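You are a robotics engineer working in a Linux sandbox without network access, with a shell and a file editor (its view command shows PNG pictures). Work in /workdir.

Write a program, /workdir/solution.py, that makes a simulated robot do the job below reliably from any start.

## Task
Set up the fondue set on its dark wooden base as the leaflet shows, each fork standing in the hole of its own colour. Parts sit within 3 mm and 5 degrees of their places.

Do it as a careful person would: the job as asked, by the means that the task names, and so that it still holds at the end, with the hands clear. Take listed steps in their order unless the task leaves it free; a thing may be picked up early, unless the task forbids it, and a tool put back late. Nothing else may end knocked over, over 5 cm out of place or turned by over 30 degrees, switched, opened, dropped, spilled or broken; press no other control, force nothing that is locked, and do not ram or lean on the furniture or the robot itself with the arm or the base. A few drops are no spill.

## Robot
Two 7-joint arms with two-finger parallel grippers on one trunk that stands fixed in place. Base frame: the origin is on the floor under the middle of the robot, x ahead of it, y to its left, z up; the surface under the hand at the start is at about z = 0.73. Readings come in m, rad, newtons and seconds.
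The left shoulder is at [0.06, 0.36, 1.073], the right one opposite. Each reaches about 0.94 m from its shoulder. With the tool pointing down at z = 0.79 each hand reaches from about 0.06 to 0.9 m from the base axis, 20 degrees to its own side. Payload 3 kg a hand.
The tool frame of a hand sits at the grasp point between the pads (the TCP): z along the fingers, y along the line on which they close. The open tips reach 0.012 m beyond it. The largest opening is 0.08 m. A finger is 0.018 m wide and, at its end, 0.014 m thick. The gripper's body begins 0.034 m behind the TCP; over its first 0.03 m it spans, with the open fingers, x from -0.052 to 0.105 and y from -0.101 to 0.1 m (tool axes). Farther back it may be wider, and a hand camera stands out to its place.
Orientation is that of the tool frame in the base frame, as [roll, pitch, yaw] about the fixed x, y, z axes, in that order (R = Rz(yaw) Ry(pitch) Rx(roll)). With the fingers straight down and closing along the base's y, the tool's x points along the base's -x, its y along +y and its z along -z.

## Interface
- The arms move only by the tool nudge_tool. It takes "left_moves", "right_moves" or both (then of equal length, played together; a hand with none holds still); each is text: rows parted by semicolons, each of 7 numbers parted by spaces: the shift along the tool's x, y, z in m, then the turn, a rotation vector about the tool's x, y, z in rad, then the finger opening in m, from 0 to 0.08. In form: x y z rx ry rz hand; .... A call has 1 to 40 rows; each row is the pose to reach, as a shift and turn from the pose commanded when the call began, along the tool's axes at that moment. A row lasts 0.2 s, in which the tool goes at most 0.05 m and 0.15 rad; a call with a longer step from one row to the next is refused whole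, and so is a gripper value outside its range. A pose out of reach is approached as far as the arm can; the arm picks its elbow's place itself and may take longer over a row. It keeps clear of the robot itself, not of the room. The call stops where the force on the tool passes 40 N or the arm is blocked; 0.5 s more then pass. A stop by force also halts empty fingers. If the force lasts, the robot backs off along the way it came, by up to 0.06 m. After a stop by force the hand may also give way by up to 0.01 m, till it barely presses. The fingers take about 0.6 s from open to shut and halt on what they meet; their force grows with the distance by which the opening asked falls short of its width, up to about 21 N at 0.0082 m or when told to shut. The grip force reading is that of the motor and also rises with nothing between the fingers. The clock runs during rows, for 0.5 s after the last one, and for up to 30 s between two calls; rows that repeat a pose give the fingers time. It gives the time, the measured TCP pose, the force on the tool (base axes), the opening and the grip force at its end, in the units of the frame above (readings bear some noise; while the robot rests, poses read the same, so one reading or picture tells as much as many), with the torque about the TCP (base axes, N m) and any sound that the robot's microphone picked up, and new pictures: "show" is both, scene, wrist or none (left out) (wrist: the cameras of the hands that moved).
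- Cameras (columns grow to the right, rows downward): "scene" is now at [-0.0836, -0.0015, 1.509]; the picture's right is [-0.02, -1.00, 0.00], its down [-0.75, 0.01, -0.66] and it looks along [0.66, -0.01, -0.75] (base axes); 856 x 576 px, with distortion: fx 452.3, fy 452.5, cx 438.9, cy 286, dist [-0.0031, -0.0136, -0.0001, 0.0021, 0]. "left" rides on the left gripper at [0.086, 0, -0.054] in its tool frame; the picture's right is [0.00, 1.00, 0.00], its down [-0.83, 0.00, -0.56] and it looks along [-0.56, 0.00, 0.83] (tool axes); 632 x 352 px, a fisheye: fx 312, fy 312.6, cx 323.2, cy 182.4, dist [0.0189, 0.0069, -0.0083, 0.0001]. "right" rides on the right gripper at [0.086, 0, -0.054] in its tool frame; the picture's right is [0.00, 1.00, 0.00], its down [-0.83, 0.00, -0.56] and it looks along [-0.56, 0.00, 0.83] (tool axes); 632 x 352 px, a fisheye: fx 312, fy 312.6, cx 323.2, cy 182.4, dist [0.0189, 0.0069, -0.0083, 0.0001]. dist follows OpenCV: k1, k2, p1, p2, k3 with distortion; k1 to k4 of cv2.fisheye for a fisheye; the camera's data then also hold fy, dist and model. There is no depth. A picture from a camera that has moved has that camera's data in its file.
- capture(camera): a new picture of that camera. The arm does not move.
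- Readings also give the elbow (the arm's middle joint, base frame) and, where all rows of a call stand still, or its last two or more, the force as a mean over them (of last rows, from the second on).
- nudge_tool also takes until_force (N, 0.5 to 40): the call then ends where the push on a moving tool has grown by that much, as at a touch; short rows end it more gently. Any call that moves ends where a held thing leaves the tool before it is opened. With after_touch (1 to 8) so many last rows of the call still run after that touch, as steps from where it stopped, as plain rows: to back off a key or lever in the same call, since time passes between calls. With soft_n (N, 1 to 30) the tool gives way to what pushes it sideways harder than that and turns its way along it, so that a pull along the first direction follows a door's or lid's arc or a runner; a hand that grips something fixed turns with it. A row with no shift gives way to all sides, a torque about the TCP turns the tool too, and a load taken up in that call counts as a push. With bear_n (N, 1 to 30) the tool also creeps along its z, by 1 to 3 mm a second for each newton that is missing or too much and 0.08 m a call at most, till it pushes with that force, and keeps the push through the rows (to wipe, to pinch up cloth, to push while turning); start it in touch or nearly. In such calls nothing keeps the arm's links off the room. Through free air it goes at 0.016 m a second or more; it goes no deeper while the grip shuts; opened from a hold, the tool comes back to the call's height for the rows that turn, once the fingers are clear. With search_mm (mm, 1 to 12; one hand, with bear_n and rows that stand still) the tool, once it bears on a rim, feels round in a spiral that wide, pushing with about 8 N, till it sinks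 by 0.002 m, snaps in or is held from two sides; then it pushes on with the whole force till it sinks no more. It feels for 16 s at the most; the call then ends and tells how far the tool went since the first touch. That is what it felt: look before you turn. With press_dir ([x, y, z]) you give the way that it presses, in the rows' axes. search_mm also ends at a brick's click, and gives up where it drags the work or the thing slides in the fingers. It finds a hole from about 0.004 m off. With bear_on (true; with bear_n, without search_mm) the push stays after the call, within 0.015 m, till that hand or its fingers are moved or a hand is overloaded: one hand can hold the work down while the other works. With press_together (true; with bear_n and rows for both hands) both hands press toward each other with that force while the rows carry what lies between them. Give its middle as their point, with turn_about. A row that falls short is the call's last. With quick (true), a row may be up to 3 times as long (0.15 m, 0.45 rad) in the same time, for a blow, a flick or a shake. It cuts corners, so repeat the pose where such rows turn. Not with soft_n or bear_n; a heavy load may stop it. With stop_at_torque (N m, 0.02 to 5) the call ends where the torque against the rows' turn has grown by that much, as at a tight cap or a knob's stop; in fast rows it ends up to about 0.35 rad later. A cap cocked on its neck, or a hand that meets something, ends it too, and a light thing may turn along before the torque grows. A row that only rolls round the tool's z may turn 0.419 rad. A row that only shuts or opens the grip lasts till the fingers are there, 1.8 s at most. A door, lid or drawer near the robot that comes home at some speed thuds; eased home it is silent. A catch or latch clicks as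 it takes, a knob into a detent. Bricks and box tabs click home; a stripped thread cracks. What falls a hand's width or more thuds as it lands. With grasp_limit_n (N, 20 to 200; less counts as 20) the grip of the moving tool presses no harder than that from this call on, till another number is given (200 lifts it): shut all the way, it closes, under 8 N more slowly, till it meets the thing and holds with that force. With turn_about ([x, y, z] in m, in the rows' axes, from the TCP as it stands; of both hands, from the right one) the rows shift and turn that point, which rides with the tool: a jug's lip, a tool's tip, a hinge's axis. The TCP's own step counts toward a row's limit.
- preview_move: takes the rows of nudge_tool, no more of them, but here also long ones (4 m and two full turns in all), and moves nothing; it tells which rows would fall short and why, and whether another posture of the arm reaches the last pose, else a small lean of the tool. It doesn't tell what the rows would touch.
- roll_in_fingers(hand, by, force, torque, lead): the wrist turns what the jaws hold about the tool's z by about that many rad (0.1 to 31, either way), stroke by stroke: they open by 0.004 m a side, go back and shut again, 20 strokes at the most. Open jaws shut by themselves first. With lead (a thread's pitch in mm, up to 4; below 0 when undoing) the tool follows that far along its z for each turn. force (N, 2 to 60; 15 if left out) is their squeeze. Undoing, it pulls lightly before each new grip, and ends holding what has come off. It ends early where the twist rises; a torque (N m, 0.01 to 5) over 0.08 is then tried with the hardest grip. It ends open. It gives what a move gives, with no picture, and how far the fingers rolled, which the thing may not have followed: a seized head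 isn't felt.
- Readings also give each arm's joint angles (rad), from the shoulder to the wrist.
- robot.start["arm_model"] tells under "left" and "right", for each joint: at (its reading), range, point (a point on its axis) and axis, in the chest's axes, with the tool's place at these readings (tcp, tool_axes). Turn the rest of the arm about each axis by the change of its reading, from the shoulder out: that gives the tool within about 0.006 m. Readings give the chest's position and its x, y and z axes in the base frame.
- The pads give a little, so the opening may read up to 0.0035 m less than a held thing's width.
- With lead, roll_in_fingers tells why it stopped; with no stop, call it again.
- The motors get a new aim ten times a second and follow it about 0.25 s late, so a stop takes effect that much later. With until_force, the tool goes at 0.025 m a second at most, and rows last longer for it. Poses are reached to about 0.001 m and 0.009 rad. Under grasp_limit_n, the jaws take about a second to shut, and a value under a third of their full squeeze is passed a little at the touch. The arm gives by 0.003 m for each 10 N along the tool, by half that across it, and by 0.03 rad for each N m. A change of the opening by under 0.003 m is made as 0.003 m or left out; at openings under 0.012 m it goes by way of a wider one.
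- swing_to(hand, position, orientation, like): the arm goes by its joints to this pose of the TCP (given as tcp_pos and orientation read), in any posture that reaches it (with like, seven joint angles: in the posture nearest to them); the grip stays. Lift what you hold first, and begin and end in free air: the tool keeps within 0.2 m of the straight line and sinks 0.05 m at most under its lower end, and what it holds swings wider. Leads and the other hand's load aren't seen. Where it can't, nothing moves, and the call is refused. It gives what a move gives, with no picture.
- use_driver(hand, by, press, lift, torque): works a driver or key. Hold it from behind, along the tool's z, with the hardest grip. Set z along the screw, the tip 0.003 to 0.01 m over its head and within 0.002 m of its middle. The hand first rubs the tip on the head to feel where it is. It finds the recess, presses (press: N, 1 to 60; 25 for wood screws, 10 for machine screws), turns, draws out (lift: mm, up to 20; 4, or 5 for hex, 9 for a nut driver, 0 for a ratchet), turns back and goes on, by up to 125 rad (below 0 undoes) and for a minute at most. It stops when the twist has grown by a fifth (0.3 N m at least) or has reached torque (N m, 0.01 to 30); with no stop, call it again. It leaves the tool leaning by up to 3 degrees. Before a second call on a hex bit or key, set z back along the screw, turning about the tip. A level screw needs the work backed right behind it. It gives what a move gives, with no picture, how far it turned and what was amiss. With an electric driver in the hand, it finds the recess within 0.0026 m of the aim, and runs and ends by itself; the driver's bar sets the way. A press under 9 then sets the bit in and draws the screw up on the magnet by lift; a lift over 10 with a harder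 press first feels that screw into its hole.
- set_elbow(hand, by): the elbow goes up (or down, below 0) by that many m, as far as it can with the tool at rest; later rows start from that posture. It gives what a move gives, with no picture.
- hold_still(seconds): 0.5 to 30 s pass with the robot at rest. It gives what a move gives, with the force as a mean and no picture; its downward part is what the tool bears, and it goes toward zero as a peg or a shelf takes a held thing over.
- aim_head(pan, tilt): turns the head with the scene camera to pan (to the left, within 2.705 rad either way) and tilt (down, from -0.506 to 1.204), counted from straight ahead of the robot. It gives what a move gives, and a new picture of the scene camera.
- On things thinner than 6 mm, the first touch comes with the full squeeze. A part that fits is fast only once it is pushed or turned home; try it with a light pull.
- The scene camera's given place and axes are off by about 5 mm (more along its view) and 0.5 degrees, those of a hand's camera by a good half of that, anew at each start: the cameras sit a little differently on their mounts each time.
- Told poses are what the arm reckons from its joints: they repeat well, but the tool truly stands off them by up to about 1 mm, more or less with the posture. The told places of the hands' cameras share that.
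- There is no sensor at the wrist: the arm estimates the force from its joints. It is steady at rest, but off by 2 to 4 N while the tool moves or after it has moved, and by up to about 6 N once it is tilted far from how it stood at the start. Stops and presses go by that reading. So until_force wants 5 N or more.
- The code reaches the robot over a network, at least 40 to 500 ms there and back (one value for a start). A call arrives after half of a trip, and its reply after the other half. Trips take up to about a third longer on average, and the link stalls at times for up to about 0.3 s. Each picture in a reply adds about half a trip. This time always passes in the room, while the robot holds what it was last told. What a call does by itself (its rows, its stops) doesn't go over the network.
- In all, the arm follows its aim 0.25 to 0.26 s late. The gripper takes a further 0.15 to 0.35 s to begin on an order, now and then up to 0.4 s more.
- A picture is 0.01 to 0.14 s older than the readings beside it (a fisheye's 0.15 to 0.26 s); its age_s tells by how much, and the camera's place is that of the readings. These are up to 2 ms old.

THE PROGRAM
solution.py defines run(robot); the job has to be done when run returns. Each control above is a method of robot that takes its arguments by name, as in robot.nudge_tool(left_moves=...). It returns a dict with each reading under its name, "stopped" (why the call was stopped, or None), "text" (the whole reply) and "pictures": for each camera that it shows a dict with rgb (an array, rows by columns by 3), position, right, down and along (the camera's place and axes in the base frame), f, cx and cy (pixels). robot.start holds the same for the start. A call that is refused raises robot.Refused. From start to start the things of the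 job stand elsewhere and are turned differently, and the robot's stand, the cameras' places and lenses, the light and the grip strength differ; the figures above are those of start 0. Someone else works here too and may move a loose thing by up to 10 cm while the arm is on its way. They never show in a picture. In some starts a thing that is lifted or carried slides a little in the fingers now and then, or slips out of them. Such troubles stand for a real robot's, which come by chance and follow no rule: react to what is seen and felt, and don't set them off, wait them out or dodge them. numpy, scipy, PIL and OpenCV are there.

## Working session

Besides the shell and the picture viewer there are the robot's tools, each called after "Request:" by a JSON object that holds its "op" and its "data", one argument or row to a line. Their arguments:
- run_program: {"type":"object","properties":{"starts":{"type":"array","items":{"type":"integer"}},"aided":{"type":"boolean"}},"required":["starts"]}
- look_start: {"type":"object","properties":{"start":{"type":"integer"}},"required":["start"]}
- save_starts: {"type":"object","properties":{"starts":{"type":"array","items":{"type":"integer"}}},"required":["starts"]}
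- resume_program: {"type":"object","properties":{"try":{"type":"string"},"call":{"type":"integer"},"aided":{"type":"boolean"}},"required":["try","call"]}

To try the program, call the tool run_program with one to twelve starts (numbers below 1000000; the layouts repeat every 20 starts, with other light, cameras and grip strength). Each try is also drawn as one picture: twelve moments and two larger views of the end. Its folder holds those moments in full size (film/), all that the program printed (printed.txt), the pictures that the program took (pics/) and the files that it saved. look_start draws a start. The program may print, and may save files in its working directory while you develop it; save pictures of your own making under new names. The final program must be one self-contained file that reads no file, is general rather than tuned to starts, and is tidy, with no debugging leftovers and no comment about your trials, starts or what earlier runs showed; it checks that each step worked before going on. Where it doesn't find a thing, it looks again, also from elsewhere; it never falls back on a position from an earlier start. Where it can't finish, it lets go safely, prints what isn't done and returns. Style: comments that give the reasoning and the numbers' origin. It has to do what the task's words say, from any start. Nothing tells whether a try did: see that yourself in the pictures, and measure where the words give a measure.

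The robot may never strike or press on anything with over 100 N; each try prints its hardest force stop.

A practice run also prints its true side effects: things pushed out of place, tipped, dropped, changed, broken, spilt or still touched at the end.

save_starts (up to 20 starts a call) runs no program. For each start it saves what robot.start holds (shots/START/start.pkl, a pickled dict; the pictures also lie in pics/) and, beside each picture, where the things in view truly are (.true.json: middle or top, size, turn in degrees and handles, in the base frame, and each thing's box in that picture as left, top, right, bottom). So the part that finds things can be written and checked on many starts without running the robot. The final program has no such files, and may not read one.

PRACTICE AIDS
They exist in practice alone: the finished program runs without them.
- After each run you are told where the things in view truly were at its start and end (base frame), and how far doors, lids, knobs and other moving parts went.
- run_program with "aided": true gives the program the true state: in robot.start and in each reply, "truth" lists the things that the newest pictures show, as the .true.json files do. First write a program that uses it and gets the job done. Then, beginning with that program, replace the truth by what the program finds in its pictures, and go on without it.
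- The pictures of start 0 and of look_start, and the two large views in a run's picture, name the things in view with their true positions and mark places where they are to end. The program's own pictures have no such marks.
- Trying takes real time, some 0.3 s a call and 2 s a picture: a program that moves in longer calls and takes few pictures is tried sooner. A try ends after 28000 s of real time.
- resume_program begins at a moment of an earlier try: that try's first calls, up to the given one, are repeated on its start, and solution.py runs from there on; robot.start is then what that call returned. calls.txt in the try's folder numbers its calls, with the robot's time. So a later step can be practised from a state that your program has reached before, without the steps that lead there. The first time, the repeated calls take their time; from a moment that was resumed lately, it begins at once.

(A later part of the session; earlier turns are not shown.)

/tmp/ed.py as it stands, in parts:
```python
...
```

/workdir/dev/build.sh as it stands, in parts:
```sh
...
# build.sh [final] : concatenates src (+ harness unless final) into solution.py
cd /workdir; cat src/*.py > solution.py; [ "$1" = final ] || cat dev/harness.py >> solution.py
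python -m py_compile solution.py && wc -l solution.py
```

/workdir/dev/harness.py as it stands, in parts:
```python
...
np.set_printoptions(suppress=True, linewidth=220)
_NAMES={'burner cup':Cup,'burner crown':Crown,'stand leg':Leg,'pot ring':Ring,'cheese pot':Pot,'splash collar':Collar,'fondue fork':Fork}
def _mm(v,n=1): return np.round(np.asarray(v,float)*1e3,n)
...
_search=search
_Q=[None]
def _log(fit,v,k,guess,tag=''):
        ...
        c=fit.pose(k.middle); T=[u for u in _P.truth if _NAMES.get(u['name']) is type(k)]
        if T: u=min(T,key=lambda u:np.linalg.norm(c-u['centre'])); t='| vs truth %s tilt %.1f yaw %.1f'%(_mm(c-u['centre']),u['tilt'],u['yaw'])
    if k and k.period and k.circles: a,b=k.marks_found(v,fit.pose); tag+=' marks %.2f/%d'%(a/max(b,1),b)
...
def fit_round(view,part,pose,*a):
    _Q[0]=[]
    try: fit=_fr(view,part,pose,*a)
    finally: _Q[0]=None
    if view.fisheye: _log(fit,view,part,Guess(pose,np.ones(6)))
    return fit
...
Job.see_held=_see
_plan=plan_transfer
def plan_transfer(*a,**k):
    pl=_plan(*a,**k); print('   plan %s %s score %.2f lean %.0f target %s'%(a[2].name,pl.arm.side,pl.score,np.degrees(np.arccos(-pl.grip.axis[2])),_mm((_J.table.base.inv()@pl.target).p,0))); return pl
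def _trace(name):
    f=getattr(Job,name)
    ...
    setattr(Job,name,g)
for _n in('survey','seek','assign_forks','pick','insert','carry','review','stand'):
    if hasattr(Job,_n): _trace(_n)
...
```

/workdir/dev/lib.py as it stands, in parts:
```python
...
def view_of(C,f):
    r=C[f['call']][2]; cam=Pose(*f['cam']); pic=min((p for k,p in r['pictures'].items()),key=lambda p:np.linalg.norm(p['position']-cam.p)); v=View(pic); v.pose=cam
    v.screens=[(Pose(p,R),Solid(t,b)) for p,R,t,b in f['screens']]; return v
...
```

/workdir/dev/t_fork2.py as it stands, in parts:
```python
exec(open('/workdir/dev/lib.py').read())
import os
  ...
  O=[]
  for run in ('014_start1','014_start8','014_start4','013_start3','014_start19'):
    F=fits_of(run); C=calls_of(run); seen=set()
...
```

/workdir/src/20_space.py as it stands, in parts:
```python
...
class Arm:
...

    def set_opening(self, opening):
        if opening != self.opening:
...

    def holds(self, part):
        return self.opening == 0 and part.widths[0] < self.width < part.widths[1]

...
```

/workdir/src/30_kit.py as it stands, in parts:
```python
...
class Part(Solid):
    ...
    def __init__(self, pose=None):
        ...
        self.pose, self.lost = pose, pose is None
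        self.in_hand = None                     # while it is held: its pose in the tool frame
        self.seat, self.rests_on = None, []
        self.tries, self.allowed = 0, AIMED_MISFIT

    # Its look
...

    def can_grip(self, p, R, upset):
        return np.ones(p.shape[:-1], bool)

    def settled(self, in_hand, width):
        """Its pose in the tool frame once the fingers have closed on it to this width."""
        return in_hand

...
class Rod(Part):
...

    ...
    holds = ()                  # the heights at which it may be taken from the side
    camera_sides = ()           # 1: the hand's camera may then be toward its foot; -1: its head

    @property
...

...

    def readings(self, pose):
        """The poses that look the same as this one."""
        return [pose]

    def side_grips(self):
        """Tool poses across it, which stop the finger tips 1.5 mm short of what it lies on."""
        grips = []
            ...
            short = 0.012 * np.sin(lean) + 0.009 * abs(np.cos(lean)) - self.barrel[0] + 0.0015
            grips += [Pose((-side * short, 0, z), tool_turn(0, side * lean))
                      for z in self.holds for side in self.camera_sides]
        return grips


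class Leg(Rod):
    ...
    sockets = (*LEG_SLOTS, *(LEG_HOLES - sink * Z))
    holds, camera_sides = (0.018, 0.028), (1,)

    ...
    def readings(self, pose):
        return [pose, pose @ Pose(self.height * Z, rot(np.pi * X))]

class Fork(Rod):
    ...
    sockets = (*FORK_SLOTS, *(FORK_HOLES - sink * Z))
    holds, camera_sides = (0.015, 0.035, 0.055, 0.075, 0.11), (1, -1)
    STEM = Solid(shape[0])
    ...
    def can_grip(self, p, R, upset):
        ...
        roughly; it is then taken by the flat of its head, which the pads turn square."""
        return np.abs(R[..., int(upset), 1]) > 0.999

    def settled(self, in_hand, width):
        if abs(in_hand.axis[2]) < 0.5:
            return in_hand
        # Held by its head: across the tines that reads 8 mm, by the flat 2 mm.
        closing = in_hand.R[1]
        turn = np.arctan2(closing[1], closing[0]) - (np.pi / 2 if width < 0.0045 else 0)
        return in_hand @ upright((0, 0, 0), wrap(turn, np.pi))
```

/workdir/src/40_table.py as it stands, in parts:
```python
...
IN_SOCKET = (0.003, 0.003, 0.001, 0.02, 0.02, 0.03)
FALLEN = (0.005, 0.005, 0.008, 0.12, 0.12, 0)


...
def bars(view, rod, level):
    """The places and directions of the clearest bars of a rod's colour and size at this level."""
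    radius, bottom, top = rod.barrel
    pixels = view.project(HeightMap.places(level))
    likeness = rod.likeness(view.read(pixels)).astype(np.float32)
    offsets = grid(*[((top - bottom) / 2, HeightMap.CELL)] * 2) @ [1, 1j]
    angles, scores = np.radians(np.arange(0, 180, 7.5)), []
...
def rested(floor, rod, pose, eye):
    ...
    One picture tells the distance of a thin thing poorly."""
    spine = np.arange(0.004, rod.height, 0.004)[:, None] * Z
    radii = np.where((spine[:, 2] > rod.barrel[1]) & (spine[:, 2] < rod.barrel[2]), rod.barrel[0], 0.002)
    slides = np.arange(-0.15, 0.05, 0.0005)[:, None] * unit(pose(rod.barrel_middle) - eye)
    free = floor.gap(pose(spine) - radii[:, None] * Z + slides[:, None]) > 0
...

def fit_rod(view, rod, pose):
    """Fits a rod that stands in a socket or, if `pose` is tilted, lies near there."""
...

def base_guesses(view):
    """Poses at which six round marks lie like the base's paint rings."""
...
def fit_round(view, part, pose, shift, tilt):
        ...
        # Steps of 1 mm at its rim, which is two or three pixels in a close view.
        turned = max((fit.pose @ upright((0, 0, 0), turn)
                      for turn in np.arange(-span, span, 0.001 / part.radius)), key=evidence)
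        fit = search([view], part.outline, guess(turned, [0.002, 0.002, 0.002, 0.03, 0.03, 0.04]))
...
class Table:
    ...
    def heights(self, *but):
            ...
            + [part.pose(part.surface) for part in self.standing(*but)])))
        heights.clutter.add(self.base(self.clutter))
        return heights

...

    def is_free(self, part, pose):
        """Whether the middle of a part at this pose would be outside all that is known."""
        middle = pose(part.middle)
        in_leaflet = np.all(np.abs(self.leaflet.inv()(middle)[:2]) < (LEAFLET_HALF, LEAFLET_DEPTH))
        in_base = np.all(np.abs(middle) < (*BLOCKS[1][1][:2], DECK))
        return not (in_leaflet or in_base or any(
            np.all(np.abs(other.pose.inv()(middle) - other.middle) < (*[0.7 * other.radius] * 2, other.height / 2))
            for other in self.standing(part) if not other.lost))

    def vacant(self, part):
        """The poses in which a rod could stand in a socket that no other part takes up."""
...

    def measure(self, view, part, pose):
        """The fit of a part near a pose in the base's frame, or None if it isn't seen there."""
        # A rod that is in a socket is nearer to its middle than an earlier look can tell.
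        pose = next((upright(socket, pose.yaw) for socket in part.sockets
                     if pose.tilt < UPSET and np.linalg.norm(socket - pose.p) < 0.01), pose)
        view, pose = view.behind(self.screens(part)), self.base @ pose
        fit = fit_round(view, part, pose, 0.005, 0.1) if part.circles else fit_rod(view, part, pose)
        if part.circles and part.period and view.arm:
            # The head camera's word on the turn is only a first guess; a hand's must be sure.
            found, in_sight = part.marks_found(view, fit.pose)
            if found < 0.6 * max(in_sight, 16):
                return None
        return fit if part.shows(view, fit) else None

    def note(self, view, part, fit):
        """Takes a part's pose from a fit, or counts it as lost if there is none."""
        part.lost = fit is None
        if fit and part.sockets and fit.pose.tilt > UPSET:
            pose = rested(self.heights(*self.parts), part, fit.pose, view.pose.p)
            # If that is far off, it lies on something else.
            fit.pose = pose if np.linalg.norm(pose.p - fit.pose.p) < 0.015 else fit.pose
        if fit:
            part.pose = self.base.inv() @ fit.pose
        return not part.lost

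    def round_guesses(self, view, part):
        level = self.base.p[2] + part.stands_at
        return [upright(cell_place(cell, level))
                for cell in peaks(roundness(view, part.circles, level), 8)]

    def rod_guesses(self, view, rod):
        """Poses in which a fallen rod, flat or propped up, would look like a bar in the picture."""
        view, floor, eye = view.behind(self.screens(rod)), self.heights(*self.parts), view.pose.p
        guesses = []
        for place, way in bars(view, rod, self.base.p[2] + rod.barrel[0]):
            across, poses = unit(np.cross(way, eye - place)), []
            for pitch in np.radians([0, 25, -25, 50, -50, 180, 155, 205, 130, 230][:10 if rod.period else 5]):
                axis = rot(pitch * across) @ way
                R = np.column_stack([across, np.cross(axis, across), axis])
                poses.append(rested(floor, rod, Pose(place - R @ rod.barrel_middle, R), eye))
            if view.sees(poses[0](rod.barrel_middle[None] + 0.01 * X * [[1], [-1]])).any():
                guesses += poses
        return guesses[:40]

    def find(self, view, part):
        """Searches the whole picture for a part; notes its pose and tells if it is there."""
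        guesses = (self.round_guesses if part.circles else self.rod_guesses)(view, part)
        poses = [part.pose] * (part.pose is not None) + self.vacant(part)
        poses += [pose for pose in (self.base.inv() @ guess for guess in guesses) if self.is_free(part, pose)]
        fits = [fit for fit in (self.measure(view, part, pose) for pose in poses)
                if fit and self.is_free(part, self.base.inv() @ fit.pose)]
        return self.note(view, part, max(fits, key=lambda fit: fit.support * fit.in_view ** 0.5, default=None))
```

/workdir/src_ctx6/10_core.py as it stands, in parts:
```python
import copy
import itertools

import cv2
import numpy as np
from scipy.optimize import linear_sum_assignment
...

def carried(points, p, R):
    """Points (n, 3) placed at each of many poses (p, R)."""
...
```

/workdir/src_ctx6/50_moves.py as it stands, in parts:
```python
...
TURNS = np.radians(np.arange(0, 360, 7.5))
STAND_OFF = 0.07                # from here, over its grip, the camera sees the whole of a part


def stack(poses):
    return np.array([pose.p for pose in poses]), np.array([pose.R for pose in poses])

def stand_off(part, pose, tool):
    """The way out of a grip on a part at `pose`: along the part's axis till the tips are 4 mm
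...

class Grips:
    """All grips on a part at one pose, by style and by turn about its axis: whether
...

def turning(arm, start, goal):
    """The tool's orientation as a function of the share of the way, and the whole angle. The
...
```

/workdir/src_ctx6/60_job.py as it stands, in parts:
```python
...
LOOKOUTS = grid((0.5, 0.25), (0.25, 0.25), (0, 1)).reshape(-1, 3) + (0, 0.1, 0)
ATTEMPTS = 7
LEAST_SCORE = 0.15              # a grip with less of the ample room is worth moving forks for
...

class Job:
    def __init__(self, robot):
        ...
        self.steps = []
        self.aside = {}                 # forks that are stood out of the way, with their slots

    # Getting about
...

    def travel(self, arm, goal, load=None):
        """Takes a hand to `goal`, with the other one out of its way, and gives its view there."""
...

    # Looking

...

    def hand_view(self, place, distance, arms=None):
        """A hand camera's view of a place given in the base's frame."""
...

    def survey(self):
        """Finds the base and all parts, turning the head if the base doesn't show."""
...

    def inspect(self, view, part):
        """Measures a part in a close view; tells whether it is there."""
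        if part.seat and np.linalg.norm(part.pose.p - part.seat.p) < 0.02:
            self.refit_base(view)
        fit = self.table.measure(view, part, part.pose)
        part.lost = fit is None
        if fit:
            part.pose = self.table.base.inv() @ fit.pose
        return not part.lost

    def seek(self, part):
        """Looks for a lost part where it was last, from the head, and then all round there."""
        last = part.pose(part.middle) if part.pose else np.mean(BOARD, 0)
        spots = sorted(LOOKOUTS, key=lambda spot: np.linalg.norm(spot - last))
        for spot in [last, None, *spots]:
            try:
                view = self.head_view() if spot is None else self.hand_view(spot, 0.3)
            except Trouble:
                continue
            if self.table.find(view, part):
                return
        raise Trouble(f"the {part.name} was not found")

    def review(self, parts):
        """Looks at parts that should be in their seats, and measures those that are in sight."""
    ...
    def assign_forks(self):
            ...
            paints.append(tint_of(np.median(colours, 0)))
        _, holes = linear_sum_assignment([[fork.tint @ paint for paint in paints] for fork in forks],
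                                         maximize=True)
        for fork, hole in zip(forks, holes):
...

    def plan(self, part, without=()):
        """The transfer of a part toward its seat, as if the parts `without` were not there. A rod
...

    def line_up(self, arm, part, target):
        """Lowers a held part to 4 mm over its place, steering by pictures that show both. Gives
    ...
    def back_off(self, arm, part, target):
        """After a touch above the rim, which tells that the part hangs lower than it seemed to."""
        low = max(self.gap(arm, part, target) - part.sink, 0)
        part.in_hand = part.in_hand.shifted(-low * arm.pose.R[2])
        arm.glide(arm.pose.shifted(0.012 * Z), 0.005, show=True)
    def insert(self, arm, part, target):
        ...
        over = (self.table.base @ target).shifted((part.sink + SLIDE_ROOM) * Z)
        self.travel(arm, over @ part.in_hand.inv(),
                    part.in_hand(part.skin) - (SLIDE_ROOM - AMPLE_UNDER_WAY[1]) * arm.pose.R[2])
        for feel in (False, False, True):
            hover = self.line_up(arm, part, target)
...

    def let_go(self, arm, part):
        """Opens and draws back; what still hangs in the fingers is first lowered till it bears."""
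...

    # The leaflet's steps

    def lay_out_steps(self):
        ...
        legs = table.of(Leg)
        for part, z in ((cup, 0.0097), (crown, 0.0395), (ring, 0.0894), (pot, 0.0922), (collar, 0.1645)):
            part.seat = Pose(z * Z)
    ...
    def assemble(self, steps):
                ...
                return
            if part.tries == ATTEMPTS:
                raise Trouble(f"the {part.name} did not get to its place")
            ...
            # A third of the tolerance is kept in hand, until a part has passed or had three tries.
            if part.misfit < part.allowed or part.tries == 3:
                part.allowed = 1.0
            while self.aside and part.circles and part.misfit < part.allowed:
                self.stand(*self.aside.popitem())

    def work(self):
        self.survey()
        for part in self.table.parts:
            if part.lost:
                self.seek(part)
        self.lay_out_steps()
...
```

```bash
cd /workdir && cat > /tmp/e1.py <<'EOF'
exec(open('/tmp/ed.py').read())
# ---- kit
sub(K,'''        self.in_hand = None                     # while it is held: its pose in the tool frame
''','''        self.fallen = False                     # whether it is a rod that is in no socket
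        self.in_hand = None                     # while it is held: its pose in the tool frame
''')
sub(K,'''        self.seat, self.rests_on = None, []
''','''        self.seat, self.rests_on = None, []
        self.displaced = []                     # the forks moved out of its way, with their places
''')
for a in range(4):
    s=open(K).read(); open(K,'w').write(s.replace('def can_grip(self, p, R, upset)','def can_grip(self, p, R, fallen)'))
sub(K,'R[..., int(upset), 1]','R[..., int(fallen), 1]')
sub(K,'''    def settled(self, in_hand, width):
        """Its pose''','''    def readings(self, pose):
        """The poses that look the same as this one, yet call for other grips."""
        return [pose]

    def settled(self, in_hand, width):
        """Its pose''')
sub(K,'''    def readings(self, pose):
        """The poses that look the same as this one."""
        return [pose]

    def side_grips''','''    def socket_at(self, pose):
        """The pose, nearest to this one, in which it stands in a socket; None if it is in none."""
        return next((upright(socket, pose.yaw) for socket in self.sockets
                     if pose.tilt < UPSET and np.linalg.norm(socket - pose.p) < 0.01), None)

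    def side_grips''')
sub(K,'''    camera_sides = ()           # 1: the hand's camera may then be toward its foot; -1: its head
''','')
sub(K,'''            grips += [Pose((-side * short, 0, z), tool_turn(0, side * lean))
                      for z in self.holds for side in self.camera_sides]
''','''            # The camera may be toward its head only where that leaves the other hand room.
            grips += [Pose((-side * short, 0, z), tool_turn(0, side * lean)) for z in self.holds
                      for side in (1, -1) if side == 1 or z + 0.11 < self.grip_height]
''')
sub(K,'holds, camera_sides = (0.018, 0.028), (1,)','holds = (0.018, 0.028)')
sub(K,'holds, camera_sides = (0.015, 0.035, 0.055, 0.075, 0.11), (1, -1)','holds = (0.015, 0.035, 0.055, 0.075, 0.11)')
sub(K,'''        return [pose, pose @ Pose(self.height * Z, rot(np.pi * X))]''',
'''        return [pose, pose @ Pose(self.height * Z, rot(np.pi * X))][:1 + (pose.tilt > UPSET)]''')

# ---- table
sub(T,'''FALLEN = (0.005, 0.005, 0.008, 0.12, 0.12, 0)
''','''ON_END = (0.008, 0.008, 0.001, 0.01, 0.01, 0)
LYING = (0.005, 0.005, 0.008, 0.12, 0.12, 0)
# A lost part may be anywhere this near to where it was last known, and stand on a block.
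DOUBT = Solid([(0.0, 0.07, BLOCK_TOP, BLOCK_TOP)]).points(FINE)
''')
cut(T,'def fit_rod(','def base_guesses','''def fit_fallen(view, rod, pose):
    """Fits a rod that lies or stands free near `pose`. Its turn is sought all round."""
    sigma = np.array(LYING if pose.tilt > UPSET else ON_END)
    fit = search([view], rod.outline, Guess(pose, sigma, pose @ Pose(rod.barrel_middle)))
    if rod.period and fit.support > 0.45:
        turned = [spun(fit.pose, turn) for turn in np.arange(0, rod.period, np.pi / 6)]
        fits = [search([view], rod.outline, Guess(pose, 0.4 * sigma, pose @ Pose(rod.middle)))
                for pose in turned]
        fit = max(fits, key=lambda fit: fit.merit)
    return fit


''')
sub(T,'''        heights.clutter.add(self.base(self.clutter))
''','''        heights.clutter.add(self.base(np.concatenate(
            [self.clutter] + [DOUBT + part.pose.p + part.height * Z
                              for part in self.standing(*but) if part.lost])))
''')
cut(T,'    def is_free(','    def vacant','''    def is_free(self, part, pose):
        """Whether the middle of a part at this pose would be outside all that is known."""
        middle = pose(part.middle)
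        bodies = [(Pose(), (*BLOCKS[1][1][:2], DECK)),
                  (self.leaflet, (LEAFLET_HALF, LEAFLET_DEPTH, LEAFLET_HEIGHT))]
        bodies += [(other.pose @ Pose(other.middle), other.middle + 0.7 * other.radius * (X + Y))
                   for other in self.standing(part) if not other.lost]
        return not any(np.all(np.abs(body.inv()(middle)) < half) for body, half in bodies)

''')
cut(T,'    def measure(','    def round_guesses','''    def measure(self, view, part, pose):
        """The fit of a part near a pose in the base's frame, or None if it isn't seen there."""
        view = view.behind(self.screens(part))
        if isinstance(part, Rod):
            # A rod that is in a socket is nearer to its middle than an earlier look can tell.
            socket = part.socket_at(pose)
            fit = (search([view], part.outline, Guess(self.base @ socket, IN_SOCKET)) if socket
                   else fit_fallen(view, part, self.base @ pose))
        else:
            fit = fit_round(view, part, self.base @ pose, 0.005, 0.1)
            if part.period and view.arm:
                # The head camera's word on the turn is only a first guess; a hand's must be sure.
                found, in_sight = part.marks_found(view, fit.pose)
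                if found < 0.6 * max(in_sight, 16):
                    return None
        return fit if part.shows(view, fit) else None

    def note(self, view, part, fit):
        """Takes a part's pose from a fit, or counts it as lost if there is none."""
        part.lost = fit is None
        if fit:
            part.pose = self.base.inv() @ fit.pose
            part.fallen = isinstance(part, Rod) and not part.socket_at(part.pose)
        if fit and part.fallen:
            pose = rested(self.heights(*self.parts), part, fit.pose, view.pose.p)
            # If that is far off, it lies on something else.
            if np.linalg.norm(pose.p - fit.pose.p) < 0.015:
                part.pose = self.base.inv() @ pose
        return not part.lost

''')
cut(T,'    def rod_guesses',None,'''    def rod_guesses(self, view, rod):
        """Poses in which a fallen rod, flat, propped up or on end, would look like a bar."""
        view, floor, eye = view.behind(self.screens(rod)), self.heights(*self.parts), view.pose.p
        pitches = np.radians([0, 25, -25, 50, -50])
        guesses = []
        for place, way in bars(view, rod, self.base.p[2] + rod.barrel[0]):
            across = unit(np.cross(way, eye - place))
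            axes = [end * rot(pitch * across) @ way for pitch in pitches
                    for end in ((1, -1) if rod.period else (1,))] + [Z] * (abs(across[2]) < 0.15)
            turns = [swing(Z, axis) for axis in axes]
            poses = [rested(floor, rod, Pose(place - R @ rod.barrel_middle, R), eye) for R in turns]
            if view.sees(poses[0](rod.barrel_middle + 0.01 * np.array([X, -X]))).any():
                guesses += poses
        return guesses[:44]

    def find(self, view, part):
        """Searches the whole picture for a part; notes its pose and tells if it is there."""
        guesses = (self.rod_guesses if isinstance(part, Rod) else self.round_guesses)(view, part)
        poses = [self.base.inv() @ guess for guess in guesses] + self.vacant(part)
        fits = [self.measure(view, part, pose) for pose in [part.pose, *poses]
                if pose and self.is_free(part, pose)]
        fits = [fit for fit in fits if fit and self.is_free(part, self.base.inv() @ fit.pose)]
        best = max(fits, key=lambda fit: fit.support * np.sqrt(fit.in_view), default=None)
        return self.note(view, part, best)
''')
sub(T,'''    spine = np.arange(0.004, rod.height, 0.004)[:, None] * Z
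    radii = np.where((spine[:, 2] > rod.barrel[1]) & (spine[:, 2] < rod.barrel[2]), rod.barrel[0], 0.002)
''','''    radius, bottom, top = rod.barrel
    spine = np.arange(0, rod.height, 0.004)[:, None] * Z
    radii = np.where((spine[:, 2] >= bottom) & (spine[:, 2] < top), radius, 0.002) * np.sin(pose.tilt)
''')
sub(T,'''max((fit.pose @ upright((0, 0, 0), turn)
                      for turn in np.arange(-span, span, 0.001 / part.radius)), key=evidence)''',
'''max((spun(fit.pose, turn) for turn in np.arange(-span, span, 0.001 / part.radius)),
                     key=evidence)''')
sub(C,'''def carried(points''','''def spun(pose, angle):
    """Turned about its own axis."""
    return pose @ Pose(R=rot(angle * Z))


def carried(points''')
sub(K,'in_hand @ upright((0, 0, 0), wrap(turn, np.pi))','spun(in_hand, wrap(turn, np.pi))')

# ---- moves
cut(M,'def stand_off(','def turning(','''def crosswise(axis):
    """Whether a part whose axis points this way in the tool frame is held from the side."""
    return abs(axis[2]) < 0.5


class Grips:
    """All grips on a part at one pose, by style and by turn about its axis: whether they are
    possible for an arm (score over 0), and how good they are (merit)."""

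    def __init__(self, arm, heights, part, pose, fallen=False, sideways=False):
        self.arm, self.part, self.pose, self.sideways = arm, part, pose, sideways
        styles = part.side_grips() if sideways else part.grips()
        self.local = [[Pose(R=rot(turn * Z)) @ grip for turn in TURNS] for grip in styles]
        p, R = (np.array(a) for a in zip(*map(stack, self.local)))
        self.allowed = part.can_grip(p, R, fallen) | sideways
        p, R = pose(p), pose.R @ R
        posture = Posture(arm, p + STAND_OFF * Z, R)
        lean = np.arccos(np.clip(-R[..., 2, 2], -1, 1))
        self.score = np.minimum.reduce([arm.score(heights, p, R, part.opening), posture.ease,
                                        (MOST_LEAN - lean) / 0.15])
        # Best are an upright hand that needs little moving, and fingers clear of clutter.
        tips = carried(fingers(part.opening).points(0.007), p, R)
        amid_clutter = np.mean(tips[..., 2] < heights.clutter.within(0.005)[heights.cells(tips)], -1)
        turn = np.arccos(np.clip((np.sum(R * arm.pose.R, (-1, -2)) - 1) / 2, -1, 1))
        way = np.minimum(np.linalg.norm((p - arm.pose.p)[..., :2], axis=-1), 0.1)
        self.merit = (0.15 * self.score - 0.25 * lean - 0.03 * np.abs(posture.roll) - 0.02 * turn
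                      - 0.3 * way - np.sqrt(amid_clutter))


class Transfer:
    """The best way for one arm to take a part from one pose to another with a single grip."""

    def __init__(self, source, target):
        part = self.part = source.part
        self.arm, self.sideways = source.arm, source.sideways
        turn = TURNS[None, :] - TURNS[:, None]
        fits = np.abs(wrap(turn, part.period)) < 1e-3 if part.period and not self.sideways else True
        score = np.minimum(source.score[:, :, None], target.score[:, None, :])
        score = np.where(source.allowed[:, :, None] & fits, score, -1)
        merit = np.where(score > 0, score + source.merit[:, :, None] + target.merit[:, None, :], -9)
        best = style, i, j = np.unravel_index(np.argmax(merit), merit.shape)
        self.score, self.merit = score[best], merit[best]
        self.source, self.target = source.pose, spun(target.pose, turn[i, j])
        self.tool = self.source @ source.local[style][i]

    def way_in(self):
        """Tool poses that lead into the grip: straight down till the tips are 4 mm beyond the
        part's top, then along its axis."""
        along = 0 if self.sideways else self.part.height - self.part.grip_height + 0.016
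        clear = self.tool.shifted(along * self.source.axis)
        return [clear.shifted((STAND_OFF - along) * Z), clear, self.tool]


def best_transfer(pairs):
    return max(itertools.starmap(Transfer, pairs), key=lambda transfer: transfer.merit)


def plan_transfer(sources, arms, heights, target, stages):
    """A transfer by one of these sets of grips straight to the target or, where no grip suits
    both ends well, to that one of the `stages` from which the best second one leads there."""
    def grips(pose):
        return {arm: Grips(arm, heights, sources[0].part, pose) for arm in arms}

    def best(sources, targets):
        return best_transfer((source, targets[source.arm]) for source in sources)

    targets = grips(target)
    plan = best(sources, targets)
    # A second handling has its own risk, so it must gain a third of the ample room.
    worth = plan.score + 0.33
    for stage in stages:
        if worth > 0.6:
            break
        first = best(sources, grips(stage))
        if first.score > worth:
            second = best(grips(first.target).values(), targets)
            if second.score > worth:
                plan, worth = first, min(first.score, second.score)
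    return plan


def plan_hold_up(arms, heights, rod, poses):
    """A transfer that takes a rod from the side and holds it out to the other hand, tilted by 45
    degrees so that neither hand has to lean further than that."""
    def held_up(arm):
        R = swing(Z, unit(Z + arm.mirror * Y))
        return Pose(MEETING_PLACE - R @ rod.middle, R)

    return best_transfer([Grips(arm, heights, rod, end, sideways=True) for end in (pose, held_up(arm))]
                         for arm in arms for pose in poses)


def plan_viewpoint(arms, heights, target, distance, slant):
    """The arm and tool pose whose camera has a free view of a point from this distance, and as
    nearly as may be at this slant from the vertical."""
    R = np.array([tool_turn(yaw, lean) for yaw in TURNS[::2] for lean in np.radians(range(-30, 31, 15))])
    along = R @ CAMERA_MOUNT.axis
    p = target - distance * along - R @ CAMERA_MOUNT.p
    sight = target - np.linspace(0.06, distance, 40)[:, None] * along[:, None]
    options = []
    for arm in arms:
        score = np.min([heights.gap(sight, 0.01) / 0.01]
                       + [arm.score(layer, p, R, FULL_OPENING) for layer in (heights, heights.clutter)], 0)
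        merit = (score - 0.05 * np.abs(Posture(arm, p, R).roll) - 0.3 * np.linalg.norm(p - arm.pose.p, axis=1)
                 - 0.4 * np.abs(np.arccos(-along[:, 2]) - slant))
        options += [(merit[i], arm, Pose(p[i], R[i])) for i in np.flatnonzero(score > 0.3)]
    if not options:
        raise Trouble("no hand camera can get a view there")
    return max(options, key=lambda option: option[0])[1:]


''')
sub(M,'''the whole of a part
''','''the whole of a part
MOST_LEAN = np.radians(65)      # beyond this, what is said of the posture no longer holds
MEETING_PLACE = np.array([0.52, 0.0, 1.06])     # in easy reach of both arms, and over everything
''')
sub(K,'''        if abs(in_hand.axis[2]) < 0.5:
            return in_hand
        # Held by its head: across''','''        # Held by its head: across''')
cut(M,'def crosswise','class Grips','')
EOF
python /tmp/e1.py && grep -n "upright((0, 0, 0)" src/*
```

```text
(no output)
```

```bash
cd /workdir && cat > /tmp/e2.py <<'EOF'
exec(open('/tmp/ed.py').read())
sub(T,'''            axes = [end * rot(pitch * across) @ way for pitch in pitches
                    for end in ((1, -1) if rod.period else (1,))] + [Z] * (abs(across[2]) < 0.15)
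''','''            axes = [end * rot(pitch * across) @ way for pitch in pitches
                    for end in ((1, -1) if rod.period else (1,))]
            if abs(across[2]) < 0.15:           # the bar points away from under the camera
                axes.append(Z)
''')
cut(J,'ATTEMPTS = 7','class Job','''ATTEMPTS = 8
LEAST_SCORE = 0.15              # a grip with less of the ample room is worth moving forks for
# How a part may hang off its last known pose, about the TCP, with y along the line on which the
# pads close and z along the part: gripped as it was, or after sliding down and swinging.
IN_FINGERS = (0.0025, 0.001, 0.0, 0.025, 0.05, 0.03)
SLID = (0.002, 0.001, 0.003, 0.025, 0.08, 0.03)
SLIDE_ROOM = 0.03               # about the pads' length: the most that a part can slide and stay


''')
sub(J,'''        self.aside = {}                 # forks that are stood out of the way, with their slots
''','')
cut(J,'    def travel(','    # Looking','''    def other(self, arm):
        return self.arms[arm is self.arms[0]]

    def travel(self, arm, goal, part=None):
        """Takes a hand, with the part that it holds, to `goal` and gives its view there."""
        self.park(self.other(arm))
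        # The part is given room to slide down on the way.
        load = part and part.in_hand(part.skin) - (SLIDE_ROOM - AMPLE_UNDER_WAY[1]) * arm.pose.R[2]
        return arm.follow(plan_route(arm, self.table.heights(), goal, load))

''')
sub(S,'''    def set_opening(''','''    def follow(self, route):
        """Plays a route and gives the view from its end."""
        self.run(route + route[-1:] * 2, show=True)
        return self.view()

    def set_opening(''')
cut(J,'    def hand_view(','    def survey','''    def hand_view(self, place, distance, arms=None, slant=0.6):
        """A hand camera's view of a place in the base's frame; an upright hand's slant is 0.6."""
        heights, place = self.table.heights(), self.table.base(place)
        return self.travel(*plan_viewpoint(arms or self.arms, heights, place, distance, slant))

''')
cut(J,'    def inspect(','    def review','''    def inspect(self, view, part):
        """Measures a part in a close view; tells whether it is there."""
        if part.seat and np.linalg.norm(part.pose.p - part.seat.p) < 0.02:
            self.refit_base(view)
        return (self.table.note(view, part, self.table.measure(view, part, part.pose))
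                or self.table.find(view, part))

    def seek(self, part):
        """Looks for a lost part where it was last, from the head, and then all round there,
        straight down so as to see into the gaps between things."""
        last = part.pose(part.middle) if part.pose else np.mean(BOARD, 0)
        spots = sorted(LOOKOUTS, key=lambda spot: np.linalg.norm(spot - last))
        looks = [partial(self.hand_view, last, 0.3), self.head_view]
        for look in looks + [partial(self.hand_view, spot, 0.3, slant=0) for spot in (last, *spots)]:
            with suppress(Trouble):
                if self.table.find(look(), part):
                    return
        part.tries += ATTEMPTS // 2
        raise Trouble(f"the {part.name} was not found")

''')
sub(C,'''import itertools
''','''import itertools
from contextlib import suppress
from functools import partial
''')
cut(J,'    def plan(','    def line_up','''    def plan_onward(self, sources, heights):
        """The transfer of a part toward its seat by one of these sets of grips. A rod may be stood
        in a rack or beside its seat on the way, for another grip to take it on."""
        table, part = self.table, sources[0].part
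        stages = [table.base @ pose for pose in table.vacant(part)
                  if pose.p[2] < DECK / 4 or abs(pose.p[0] - part.seat.p[0]) < 0.001]
        return plan_transfer(sources, self.arms, heights, table.base @ part.aim, stages)

    def plan(self, part, without=()):
        """How to take a part from where it is, as if the parts `without` were not there."""
        heights, poses = self.table.heights(part, *without), part.readings(self.table.base @ part.pose)
        plans = [self.plan_onward([Grips(arm, heights, part, pose, part.fallen)
                                   for arm in self.arms for pose in poses], heights)]
        if part.fallen and part.pose.tilt > UPSET:
            plans.append(plan_hold_up(self.arms, heights, part, poses))
        return max(plans, key=lambda plan: plan.merit)

    def stand(self, fork, socket):
        """Takes a fork to a socket other than its seat."""
        seat, fork.seat = fork.seat, socket
        try:
            self.assemble([fork])
        finally:
            fork.seat, fork.tries, fork.allowed = seat, 0, AIMED_MISFIT

    def make_room(self, part):
        """Where the tall forks keep the hand from a loose part, stands the nearest ones elsewhere
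        for a while. Tells whether it did."""
        table = self.table
        if isinstance(part, Rod) and not part.fallen:
            return False
        forks = sorted((fork for fork in table.of(Fork) if not fork.fallen and not fork.lost),
                       key=lambda fork: np.linalg.norm(fork.pose.p - part.pose.p))[:3]
        count = next((n for n in range(1, len(forks) + 1) if self.plan(part, forks[:n]).score > 0.3), 0)
        for fork in forks[:count]:
            # Not in its own hole, as that step comes later; and far from the part, yet near by.
            sockets = [pose for pose in table.vacant(fork) if np.linalg.norm(pose.p - part.pose.p) > 0.2
                       and all(np.linalg.norm(pose.p - own.seat.p) > 0.01 for own in (fork, part))]
            if not sockets:
                return False
            part.displaced.append((fork, Pose(fork.socket_at(fork.pose).p)))
            self.stand(fork, max(sockets, key=lambda pose: np.linalg.norm(pose.p - part.pose.p)
                                 - 0.9 * np.linalg.norm(pose.p - fork.pose.p)))
        return count > 0

    def approach(self, part):
        """Brings a hand over a part, where the close view confirms the planned grip."""
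        looked = False
        for _ in range(8):
            if part.lost:
                self.seek(part)
            plan = self.plan(part)
            if plan.score < LEAST_SCORE and self.make_room(part):
                looked = False
                continue
            if plan.score <= 0:
                part.lost = True
                raise Trouble(f"no grip on the {part.name} has room and reach")
            arm, goal = plan.arm, plan.way_in()[0]
            if looked and arm.is_near(goal):
                return plan
            if isinstance(part, Collar) and arm is not self.base_seen_by and not looked:
                # In the hand it will hide the base, so this arm measures that beforehand.
                self.refit_base(self.hand_view(0.1 * Z, 0.3, [arm]))
            arm.set_opening(part.opening)
            looked = self.inspect(self.travel(arm, goal), part)
        raise Trouble(f"the {part.name} is not where it seemed to be")

    def grasp(self, plan):
        """Goes into the planned grip and shuts the fingers. A side grip has little of the pads
        on the rod, so it feels for the surface under it."""
        arm, part, way = plan.arm, plan.part, plan.way_in()
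        way.append(plan.tool.shifted(-0.004 * plan.sideways * Z))
        if arm.run(straight([arm.pose, *way], 0.004), until_force=8):
            if np.linalg.norm(arm.pose.p - plan.tool.p) > 0.006 * plan.sideways:
                raise Trouble(f"the fingers met something on the way to the {part.name}")
            arm.glide(arm.pose.shifted(0.001 * Z))
        arm.set_opening(0.0)
        if not arm.holds(part):
            raise Trouble(f"the fingers closed on {arm.width * 1000:.1f} mm, not on the {part.name}")
        part.pose, part.in_hand = None, arm.pose.inv() @ plan.source

    def pick(self, plan):
        """Takes a part, lifts it clear and makes sure that it hangs well."""
        arm, part = plan.arm, plan.part
        self.grasp(plan)
        gripped = part.in_hand = part.in_hand if plan.sideways else part.settled(part.in_hand, arm.width)
        arm.glide(arm.pose.shifted((part.sink + SLIDE_ROOM) * Z), 0.008, show=True)
        self.see_held(arm, arm.view(), part)
        if np.linalg.norm(part.in_hand.inv().p - gripped.inv().p) > 0.008:
            raise Trouble(f"the {part.name} has slid too far in the fingers to be carried")

    def hand_over(self, giver, rod, pose):
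        """Holds a rod up at this pose for the other hand, which takes it by its top. Gives the
        transfer by which that hand goes on."""
        table, taker = self.table, self.other(giver)
        self.see_held(giver, self.travel(giver, pose @ rod.in_hand.inv(), rod), rod)
        taker.set_opening(rod.opening)
        pose, hand = giver.pose @ rod.in_hand, [(giver.pose, HAND), (giver.pose, fingers(giver.width))]
        for looks in range(4):
            heights = table.heights()
            heights.add(np.concatenate([place(solid.points(FINE)) for place, solid in hand]))
            plan = self.plan_onward([Grips(taker, heights, rod, pose, fallen=True)], table.heights())
            if plan.score <= 0:
                raise Trouble(f"the other hand has no grip on the {rod.name}")
            if looks > 1 and taker.is_near(plan.way_in()[0]):
                break
            heights.add(pose(rod.surface))
            view = taker.follow(plan_route(taker, heights, plan.way_in()[0]))
            fit = table.measure(view.behind(hand), rod, table.base.inv() @ pose)
            pose = fit.pose if fit else pose
        try:
            self.grasp(plan)
            giver.set_opening(rod.opening)
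        finally:
            # One of the two hands has it now; the other opens and draws back along its fingers.
            empty = taker if giver.holds(rod) else giver
            empty.set_opening(rod.opening)
            empty.glide(empty.pose.shifted(-STAND_OFF * empty.pose.axis), 0.01)
        taker.run([taker.pose] * 2, show=True)
        rod.in_hand = rod.settled(rod.in_hand, taker.width)
        self.see_held(taker, taker.view(), rod)
        return plan

    def see_held(self, arm, view, part):
        """Notes where a held part truly hangs. If the picture doesn't tell, the last pose stands:
        every move toward a seat stops at a touch anyway."""
        if not arm.holds(part):
            raise Trouble(f"the {part.name} slipped out")
        pose = arm.pose @ part.in_hand
        across = unit(np.cross(arm.pose.R[:, 1], pose.axis))
        frame = Pose(arm.pose.p, np.column_stack([across, np.cross(pose.axis, across), pose.axis]))
        best = search([view], part.outline, Guess(pose, IN_FINGERS, frame))
        # It can slide till its top is at the finger tips. That is believed only where it fits
        # clearly better, as the camera looks along that way.
        bar, by_its_top = best.merit + 0.08, part.in_hand.axis[2] < -0.5
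        for slide in np.arange(0, (part.height - part.in_hand.inv().p[2] + 0.008) * by_its_top, 0.007):
            fit = search([view], part.outline, Guess(pose.shifted(-slide * Z), SLID, frame))
            if fit.merit > bar and part.shows(view, fit):
                best, bar = fit, fit.merit
        if part.shows(view, best):
            part.in_hand = arm.pose.inv() @ best.pose

''')
sub(S,'''    def holds(self''','''    def is_near(self, goal):
        off = self.pose.inv() @ goal
        return np.linalg.norm(off.p) < 0.02 and np.linalg.norm(rotvec(off.R)) < 0.2

    def holds(self''')
sub(J,'''        """After a touch above the rim, which tells that the part hangs lower than it seemed to."""
        low = max(self.gap(arm, part, target) - part.sink, 0)
''','''        """After a touch on the rim, which tells how much lower the part hangs than it seemed to."""
        low = self.gap(arm, part, target) - part.sink
''')
sub(J,'''        self.travel(arm, over @ part.in_hand.inv(),
                    part.in_hand(part.skin) - (SLIDE_ROOM - AMPLE_UNDER_WAY[1]) * arm.pose.R[2])
''','''        self.travel(arm, over @ part.in_hand.inv(), part)
''')
cut(J,'    def let_go(','    # The leaflet','''    def put_back(self, arm, part, plan):
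        """Returns a held part to where it was taken from."""
        if plan.sideways:
            self.travel(arm, plan.way_in()[0], part)
        else:
            self.insert(arm, part, self.table.base.inv() @ plan.source)

    def let_go(self, arm, part, places):
        """Opens, draws back and looks where the part is: at that one of these places that it was
        over, or else under the hand. What still hangs in the fingers is first lowered till it
        bears."""
        base = self.table.base
        try:
            if arm.holds(part) and part.pose is None:
                arm.glide(arm.pose.shifted((base.p[2] - arm.pose.p[2]) * Z), 0.003, until_force=6)
        finally:
            if part.pose is None:
                pose = base.inv() @ arm.pose @ part.in_hand
                part.pose = next((place for place in places if np.linalg.norm((place.p - pose.p)[:2]) < 0.02),
                                 upright(pose.p * (1, 1, 0), pose.yaw))
            part.lost = True
            arm.set_opening(part.opening)
            arm.glide(arm.pose.shifted(STAND_OFF * Z), 0.01, show=True)
        self.inspect(arm.view(), part)

    def carry(self, part):
        """One try at taking a part to its seat; a part that won't go there is put back."""
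        plan = self.approach(part)
        if part.misfit < part.allowed:
            return
        base = self.table.base
        places = [base.inv() @ plan.source]
        try:
            self.pick(plan)
            if plan.sideways:
                plan = self.hand_over(plan.arm, part, plan.target)
                plan.source = plan.target       # there is no way back from here
            places.append(base.inv() @ plan.target)
            self.insert(plan.arm, part, places[-1])
        except Trouble:
            if part.pose is None and plan.arm.holds(part):
                self.put_back(plan.arm, part, plan)
            raise
        finally:
            self.let_go(plan.arm, part, places)

''')
sub(J,'(pot, 0.0922)','(pot, 0.0930)')
sub(J,'if part.tries == ATTEMPTS','if part.tries >= ATTEMPTS')
sub(J,'part.tries == 3:','part.tries >= 3:')
sub(J,'''            while self.aside and part.circles and part.misfit < part.allowed:
                self.stand(*self.aside.popitem())
''','''            while part.displaced and part.misfit < part.allowed:
                self.stand(*part.displaced.pop())
''')
sub(J,'''        for part in self.table.parts:
            if part.lost:
                self.seek(part)
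''','''        # From afar one round part can pass for another, so each gets a close look.
        loose = [part for part in self.table.parts if not isinstance(part, Rod)]
        for part in loose:
            if not part.lost:
                self.inspect(self.hand_view(part.pose(part.middle), 0.25), part)
        for part in loose:
            if part.lost:
                self.seek(part)
''')
sub(J,'''[[fork.tint @ paint for paint in paints] for fork in forks],
                                         maximize=True)''','''unit([fork.tint for fork in forks]) @ unit(paints).T,
                                         maximize=True)''')
EOF
python /tmp/e2.py && sed -n '/def assign_forks/,/# Handling/p' src/60_job.py
```

```text
    def assign_forks(self):
        """Gives each fork the hole whose paint is nearest to its handle's hue."""
        table, forks = self.table, self.table.of(Fork)
        view = self.hand_view(FORK_SLOTS.mean(0) + 0.06 * Z, 0.3)
        for fork in forks:
            for distance in (0.2, 0.25, None):
                if self.inspect(view, fork):
                    colour = fork.colour_in(view.behind(table.screens(fork)), table.base @ fork.pose)
                    if colour is not None:
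                        fork.tint = tint_of(colour)
                        break
                if distance is None:
                    raise Trouble("a fork is not in its rack")
                view = self.hand_view(fork.pose(0.06 * Z), distance)
        view = self.hand_view(BLOCK_TOP * Z, 0.25)
        self.refit_base(view)
        paints = []
        for hole in FORK_HOLES:
            ring = ring_points(0.0095, BLOCK_TOP, 24, hole)
            colours = view.behind(table.screens()).colours(table.base(ring))
            if len(colours) < 8:
                colours = self.hand_view(hole, 0.2).colours(table.base(ring))
            paints.append(tint_of(np.median(colours, 0)))
        _, holes = linear_sum_assignment(unit([fork.tint for fork in forks]) @ unit(paints).T,
                                         maximize=True)
        for fork, hole in zip(forks, holes):
            fork.seat = Pose(FORK_HOLES[hole] - fork.sink * Z)

    # Handling
```

```bash
cd /workdir && cat > /tmp/e3.py <<'EOF'
exec(open('/tmp/ed.py').read())
cut(J,'        for fork in forks:\n            for distance in (0.2','        view = self.hand_view(BLOCK_TOP * Z, 0.25)\n        self.refit','''        for fork in forks:
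            for distance in (None, 0.2, 0.25):
                if distance:
                    view = self.hand_view(fork.pose(0.06 * Z), distance)
                fit = table.measure(view, fork, fork.pose)
                if table.note(view, fork, fit):
                    fork.tint = tint_of(fork.colour_in(view.behind(table.screens(fork)), fit.pose))
                    break
''')
cut(J,'        _, holes = linear_sum','    # Handling','''        hues = unit([np.zeros(3) if fork.lost else fork.tint for fork in forks])
        for fork, hole in zip(forks, linear_sum_assignment(hues @ unit(paints).T, maximize=True)[1]):
            fork.seat = Pose(FORK_HOLES[hole] - fork.sink * Z)
            if fork.lost:                       # it will be sought by the colour that is left over
                fork.tint = paints[hole]

''')
cut(J,'    def pick(','        arm.glide(arm.pose.shifted((part.sink + SLIDE','''    def lift(self, plan):
        """Lifts a part clear and makes sure that it hangs well."""
        arm, part = plan.arm, plan.part
        if not plan.sideways:
            part.in_hand = part.settled(part.in_hand, arm.width)
        gripped = part.in_hand
''')
sub(J,'''    def hand_over(self, giver, rod, pose):
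        """Holds a rod up at this pose for the other hand, which takes it by its top. Gives the
        transfer by which that hand goes on."""
        table, taker = self.table, self.other(giver)
        self.see_held(giver, self.travel(giver, pose @ rod.in_hand.inv(), rod), rod)
''','''    def hand_over(self, plan):
        """Holds a rod up for the other hand, which takes it by its top. Gives the transfer by
        which that hand goes on."""
        table, rod, giver, taker = self.table, plan.part, plan.arm, self.other(plan.arm)
        self.see_held(giver, self.travel(giver, plan.target @ rod.in_hand.inv(), rod), rod)
''')
sub(J,'''        taker.run([taker.pose] * 2, show=True)
        rod.in_hand = rod.settled(rod.in_hand, taker.width)
        self.see_held(taker, taker.view(), rod)
        return plan
''','''        plan.source = plan.target               # there is no way back from here
        return plan
''')
sub(J,'''            self.pick(plan)
            if plan.sideways:
                plan = self.hand_over(plan.arm, part, plan.target)
                plan.source = plan.target       # there is no way back from here
''','''            self.grasp(plan)
            self.lift(plan)
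            if plan.sideways:
                plan = self.hand_over(plan)
                self.lift(plan)
''')
sub(J,'''        if not plan.sideways:
            part.in_hand = part.settled(part.in_hand, arm.width)
        gripped = part.in_hand
        arm.glide(arm.pose.shifted((part.sink + SLIDE_ROOM) * Z), 0.008, show=True)
''','''        arm.glide(arm.pose.shifted((part.sink + SLIDE_ROOM) * Z), 0.008, show=True)
        if not plan.sideways:
            part.in_hand = part.settled(part.in_hand, arm.width)
        gripped = part.in_hand
''')
sub(J,'''    def put_back(self, arm, part, plan):
        """Returns a held part to where it was taken from."""
        if plan.sideways:
            self.travel(arm, plan.way_in()[0], part)
        else:
            self.insert(arm, part, self.table.base.inv() @ plan.source)
''','''    def put_back(self, plan):
        """Returns a held part to where it was taken from."""
        if plan.sideways:
            self.travel(plan.arm, plan.way_in()[0], plan.part)
        else:
            self.insert(plan.arm, plan.part, self.table.base.inv() @ plan.source)
''')
sub(J,'self.put_back(plan.arm, part, plan)','self.put_back(plan)')

H='/workdir/dev/harness.py'
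cut(H,'_plan=plan_transfer','def _trace','''_plan=Job.plan
def _show(pl,tag): print('   %s %s %s score %.2f merit %.2f lean %.0f%s grip %s target %s'%(tag,pl.part.name,pl.arm.side,pl.score,pl.merit,np.degrees(np.arccos(-pl.tool.axis[2])),' SIDE' if pl.sideways else '',_mm((pl.source.inv()@pl.tool).p,0),_mm((_J.table.base.inv()@pl.target).p,0)))
def _pl(s,*a,**k): pl=_plan(s,*a,**k); _show(pl,'plan'); return pl
Job.plan=_pl
_grasp=Job.grasp
def _gr(s,pl): _show(pl,'GRASP'); _grasp(s,pl)
Job.grasp=_gr
_find=Table.find
def _fi(s,view,part):
    _Q[0]=[]; t=time.process_time(); _MUTE[0]=True
    try: ok=_find(s,view,part)
    finally: _Q[0]=None; _MUTE[0]=False
    print('   find %s %s %.0fs'%(part.name,ok,time.process_time()-t))
    if ok:
        v=view.behind(s.screens(part)); g=Guess(s.base@part.pose,np.full(6,1e-5)); _log(refine([v],part.outline,g,reaches=(1.5,)),v,part,g,' FOUND')
    return ok
Table.find=_fi
_ff=fit_fallen
def fit_fallen(view,part,pose):
    old,_Q[0]=_Q[0],[]
    try: fit=_ff(view,part,pose)
    finally: _Q[0]=old
    if old is None: _log(fit,view,part,Guess(pose,np.ones(6)),' fallen')
    return fit
# ---- practice drops: OPTS['drop'] maps a part's name to the shares of its carries at which the fingers open
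_COUNT={}
_follow=Arm.follow
_insert=Job.insert
_DROP=[None]
def _ins(s,arm,part,target):
    q=OPTS.get('drop',{}).get(part.name,[]); n=_COUNT.get(part.name,0)
    if part.tries==1 and not part.fallen:
        _COUNT[part.name]=n+1
        if n<len(q) and q[n] is not None: _DROP[0]=q[n]
    _insert(s,arm,part,target)
def _fo(arm,route):
    if _DROP[0] is None or arm.opening: return _follow(arm,route)
    share,_DROP[0]=_DROP[0],None; k=max(int(share*len(route)),1); arm.run(route[:k]); w=arm.width
    arm.opening=min(w+.014,.08); arm.run(straight([arm.pose,route[min(k+1,len(route)-1)]],.012)+[route[min(k+1,len(route)-1)]]*2); arm.set_opening(0.0)
    print('PRACTICE DROP'); raise Trouble('practice drop')
Job.insert=_ins; Arm.follow=_fo
_lay=Job.lay_out_steps
def _l(s):
    _lay(s)
    if OPTS.get('only'): s.steps=[p for i,p in enumerate(s.steps) if i in OPTS['only']]
Job.lay_out_steps=_l
if OPTS.get('only'):
    def _w(s):
        s.survey(); s.lay_out_steps(); s.assemble(s.steps)
    Job.work=_w
''')
sub(H,'''    _Q[0]=[]
    try: fit=_fr(view,part,pose,*a)
    finally: _Q[0]=None
    if view.fisheye:''','''    old,_Q[0]=_Q[0],[]
    try: fit=_fr(view,part,pose,*a)
    finally: _Q[0]=old
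    if view.fisheye and old is None:''')
sub(H,"_Q=[None]","_Q=[None];_MUTE=[False]")
sub(H,"'pick','insert'","'hand_over','put_back','insert'")
sub(H,"'| vs truth %s tilt %.1f yaw %.1f'","'| vs truth %s tilt %.1f yaw %.1f'")
open('/workdir/dev/opts.py','w').write("\nOPTS={}\n")
sub('/workdir/dev/build.sh','cat dev/harness.py','cat dev/opts.py dev/harness.py')
EOF
python /tmp/e3.py && cat > /tmp/t7.py <<'EOF'
exec(open('/workdir/dev/lib.py').read())
ims=[];tags=[]
for run,n,calls,col,at in (('014_start1',1,range(121,131),(108,46,32),(.544,.062)),('014_start4',4,range(234,242),(66,102,177),(.298,-.231))):
    C=calls_of(run); F=fits_of(run); b=[f for f in F if f['name']=='base' and f['call']<calls[0] and f['support']>.6][-1]; B=Pose(*b['pose'])
    tr=[C[c][2].get('truth') for c in calls if C[c][0]=='capture'][0]
    T=Table(B,B@upright([-.2,.327,-.009],np.pi))
    fallen=min([t for t in tr if t['name']=='fondue fork'],key=lambda t:np.linalg.norm(np.subtract(t['centre'][:2],at)))
    for t in tr:
        k=NAMES.get(t['name'])
        if k and t is not fallen: T.parts.append(type(k)(B.inv()@upright(np.array(t['centre'])-k.middle,np.radians(t['yaw']))))
    for c in calls:
        for t in C[c][2].get('truth') or []:
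            if t['name']=='fondue fork' and (t['tilt']>10): fallen=t
        for cam,pic in C[c][2].get('pictures',{}).items():
            v=View(pic)
            if cam!='scene':
                a=Arm(FakeRobot(C[0][2]),cam); a.reply=C[c][2]; a.width=.018; v=a.view()
            f=Fork(); f.tint=tint_of(np.array(col,float)); T.parts.append(f); t0=time.time(); ok=T.find(v,f); T.parts.pop()
            inview=v.behind(T.screens()).sees(np.array([fallen['centre']]))[0]
            print(run,c,cam,'inview',inview,'found',ok,'%.0fs'%(time.time()-t0),*((mm((B@f.pose)(f.middle)-fallen['centre']),'tilt %.1f'%np.degrees(f.pose.tilt),fallen['tilt']) if ok else ()),flush=True)
            if ok or inview: ims.append(overlay(v,[(f.outline,B@f.pose)] if ok else [],size=310,pad=30,box=None if ok else [0,0,632,352])); tags.append('%s %d'%(run[4:],c))
sheet(ims[:12],4,tags=tags)
EOF
dev/build.sh && python /tmp/t7.py
```

```text
2161 solution.py
014_start1 121 right inview True found True 17s [473.8 767.3 -65.1] tilt 114.8 0
014_start1 122 right inview True found True 19s [ 3.2  2.8 -1. ] tilt 0.1 0
014_start1 124 scene inview True found True 24s [425.5 787.5 -73.5] tilt 119.9 0
014_start1 125 left inview True found True 19s [ 412.9  702.2 -114.3] tilt 108.6 0
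014_start1 126 left inview True found True 21s [-15.3  22.2  37. ] tilt 48.8 75
014_start1 127 left inview True found True 19s [-15.2   6.5  23. ] tilt 59.4 75
014_start1 128 left inview True found True 17s [-2.2 16.3 14.2] tilt 65.4 75
014_start1 129 left inview False found True 26s [ 757.2 -883.3  -25.4] tilt 91.9 75
014_start1 130 left inview False found True 23s [428.7 588.8 -43.1] tilt 116.5 75
014_start4 234 right inview False found True 12s [501.5 -32.7  64.3] tilt 137.1 90
014_start4 235 right inview False found True 12s [650.3 -75.5  -6.9] tilt 96.8 90
014_start4 237 scene inview True found True 15s [574.7 -61.7  31.4] tilt 112.4 90
014_start4 238 right inview True found True 19s [-0.2 -4.1  4.1] tilt 95.3 90
014_start4 239 right inview False found True 14s [206.9 148.7  59.9] tilt 133.2 90
014_start4 240 right inview False found True 14s [651.3 -71.7  -6.7] tilt 96.4 90
014_start4 241 right inview False found False 9s
```

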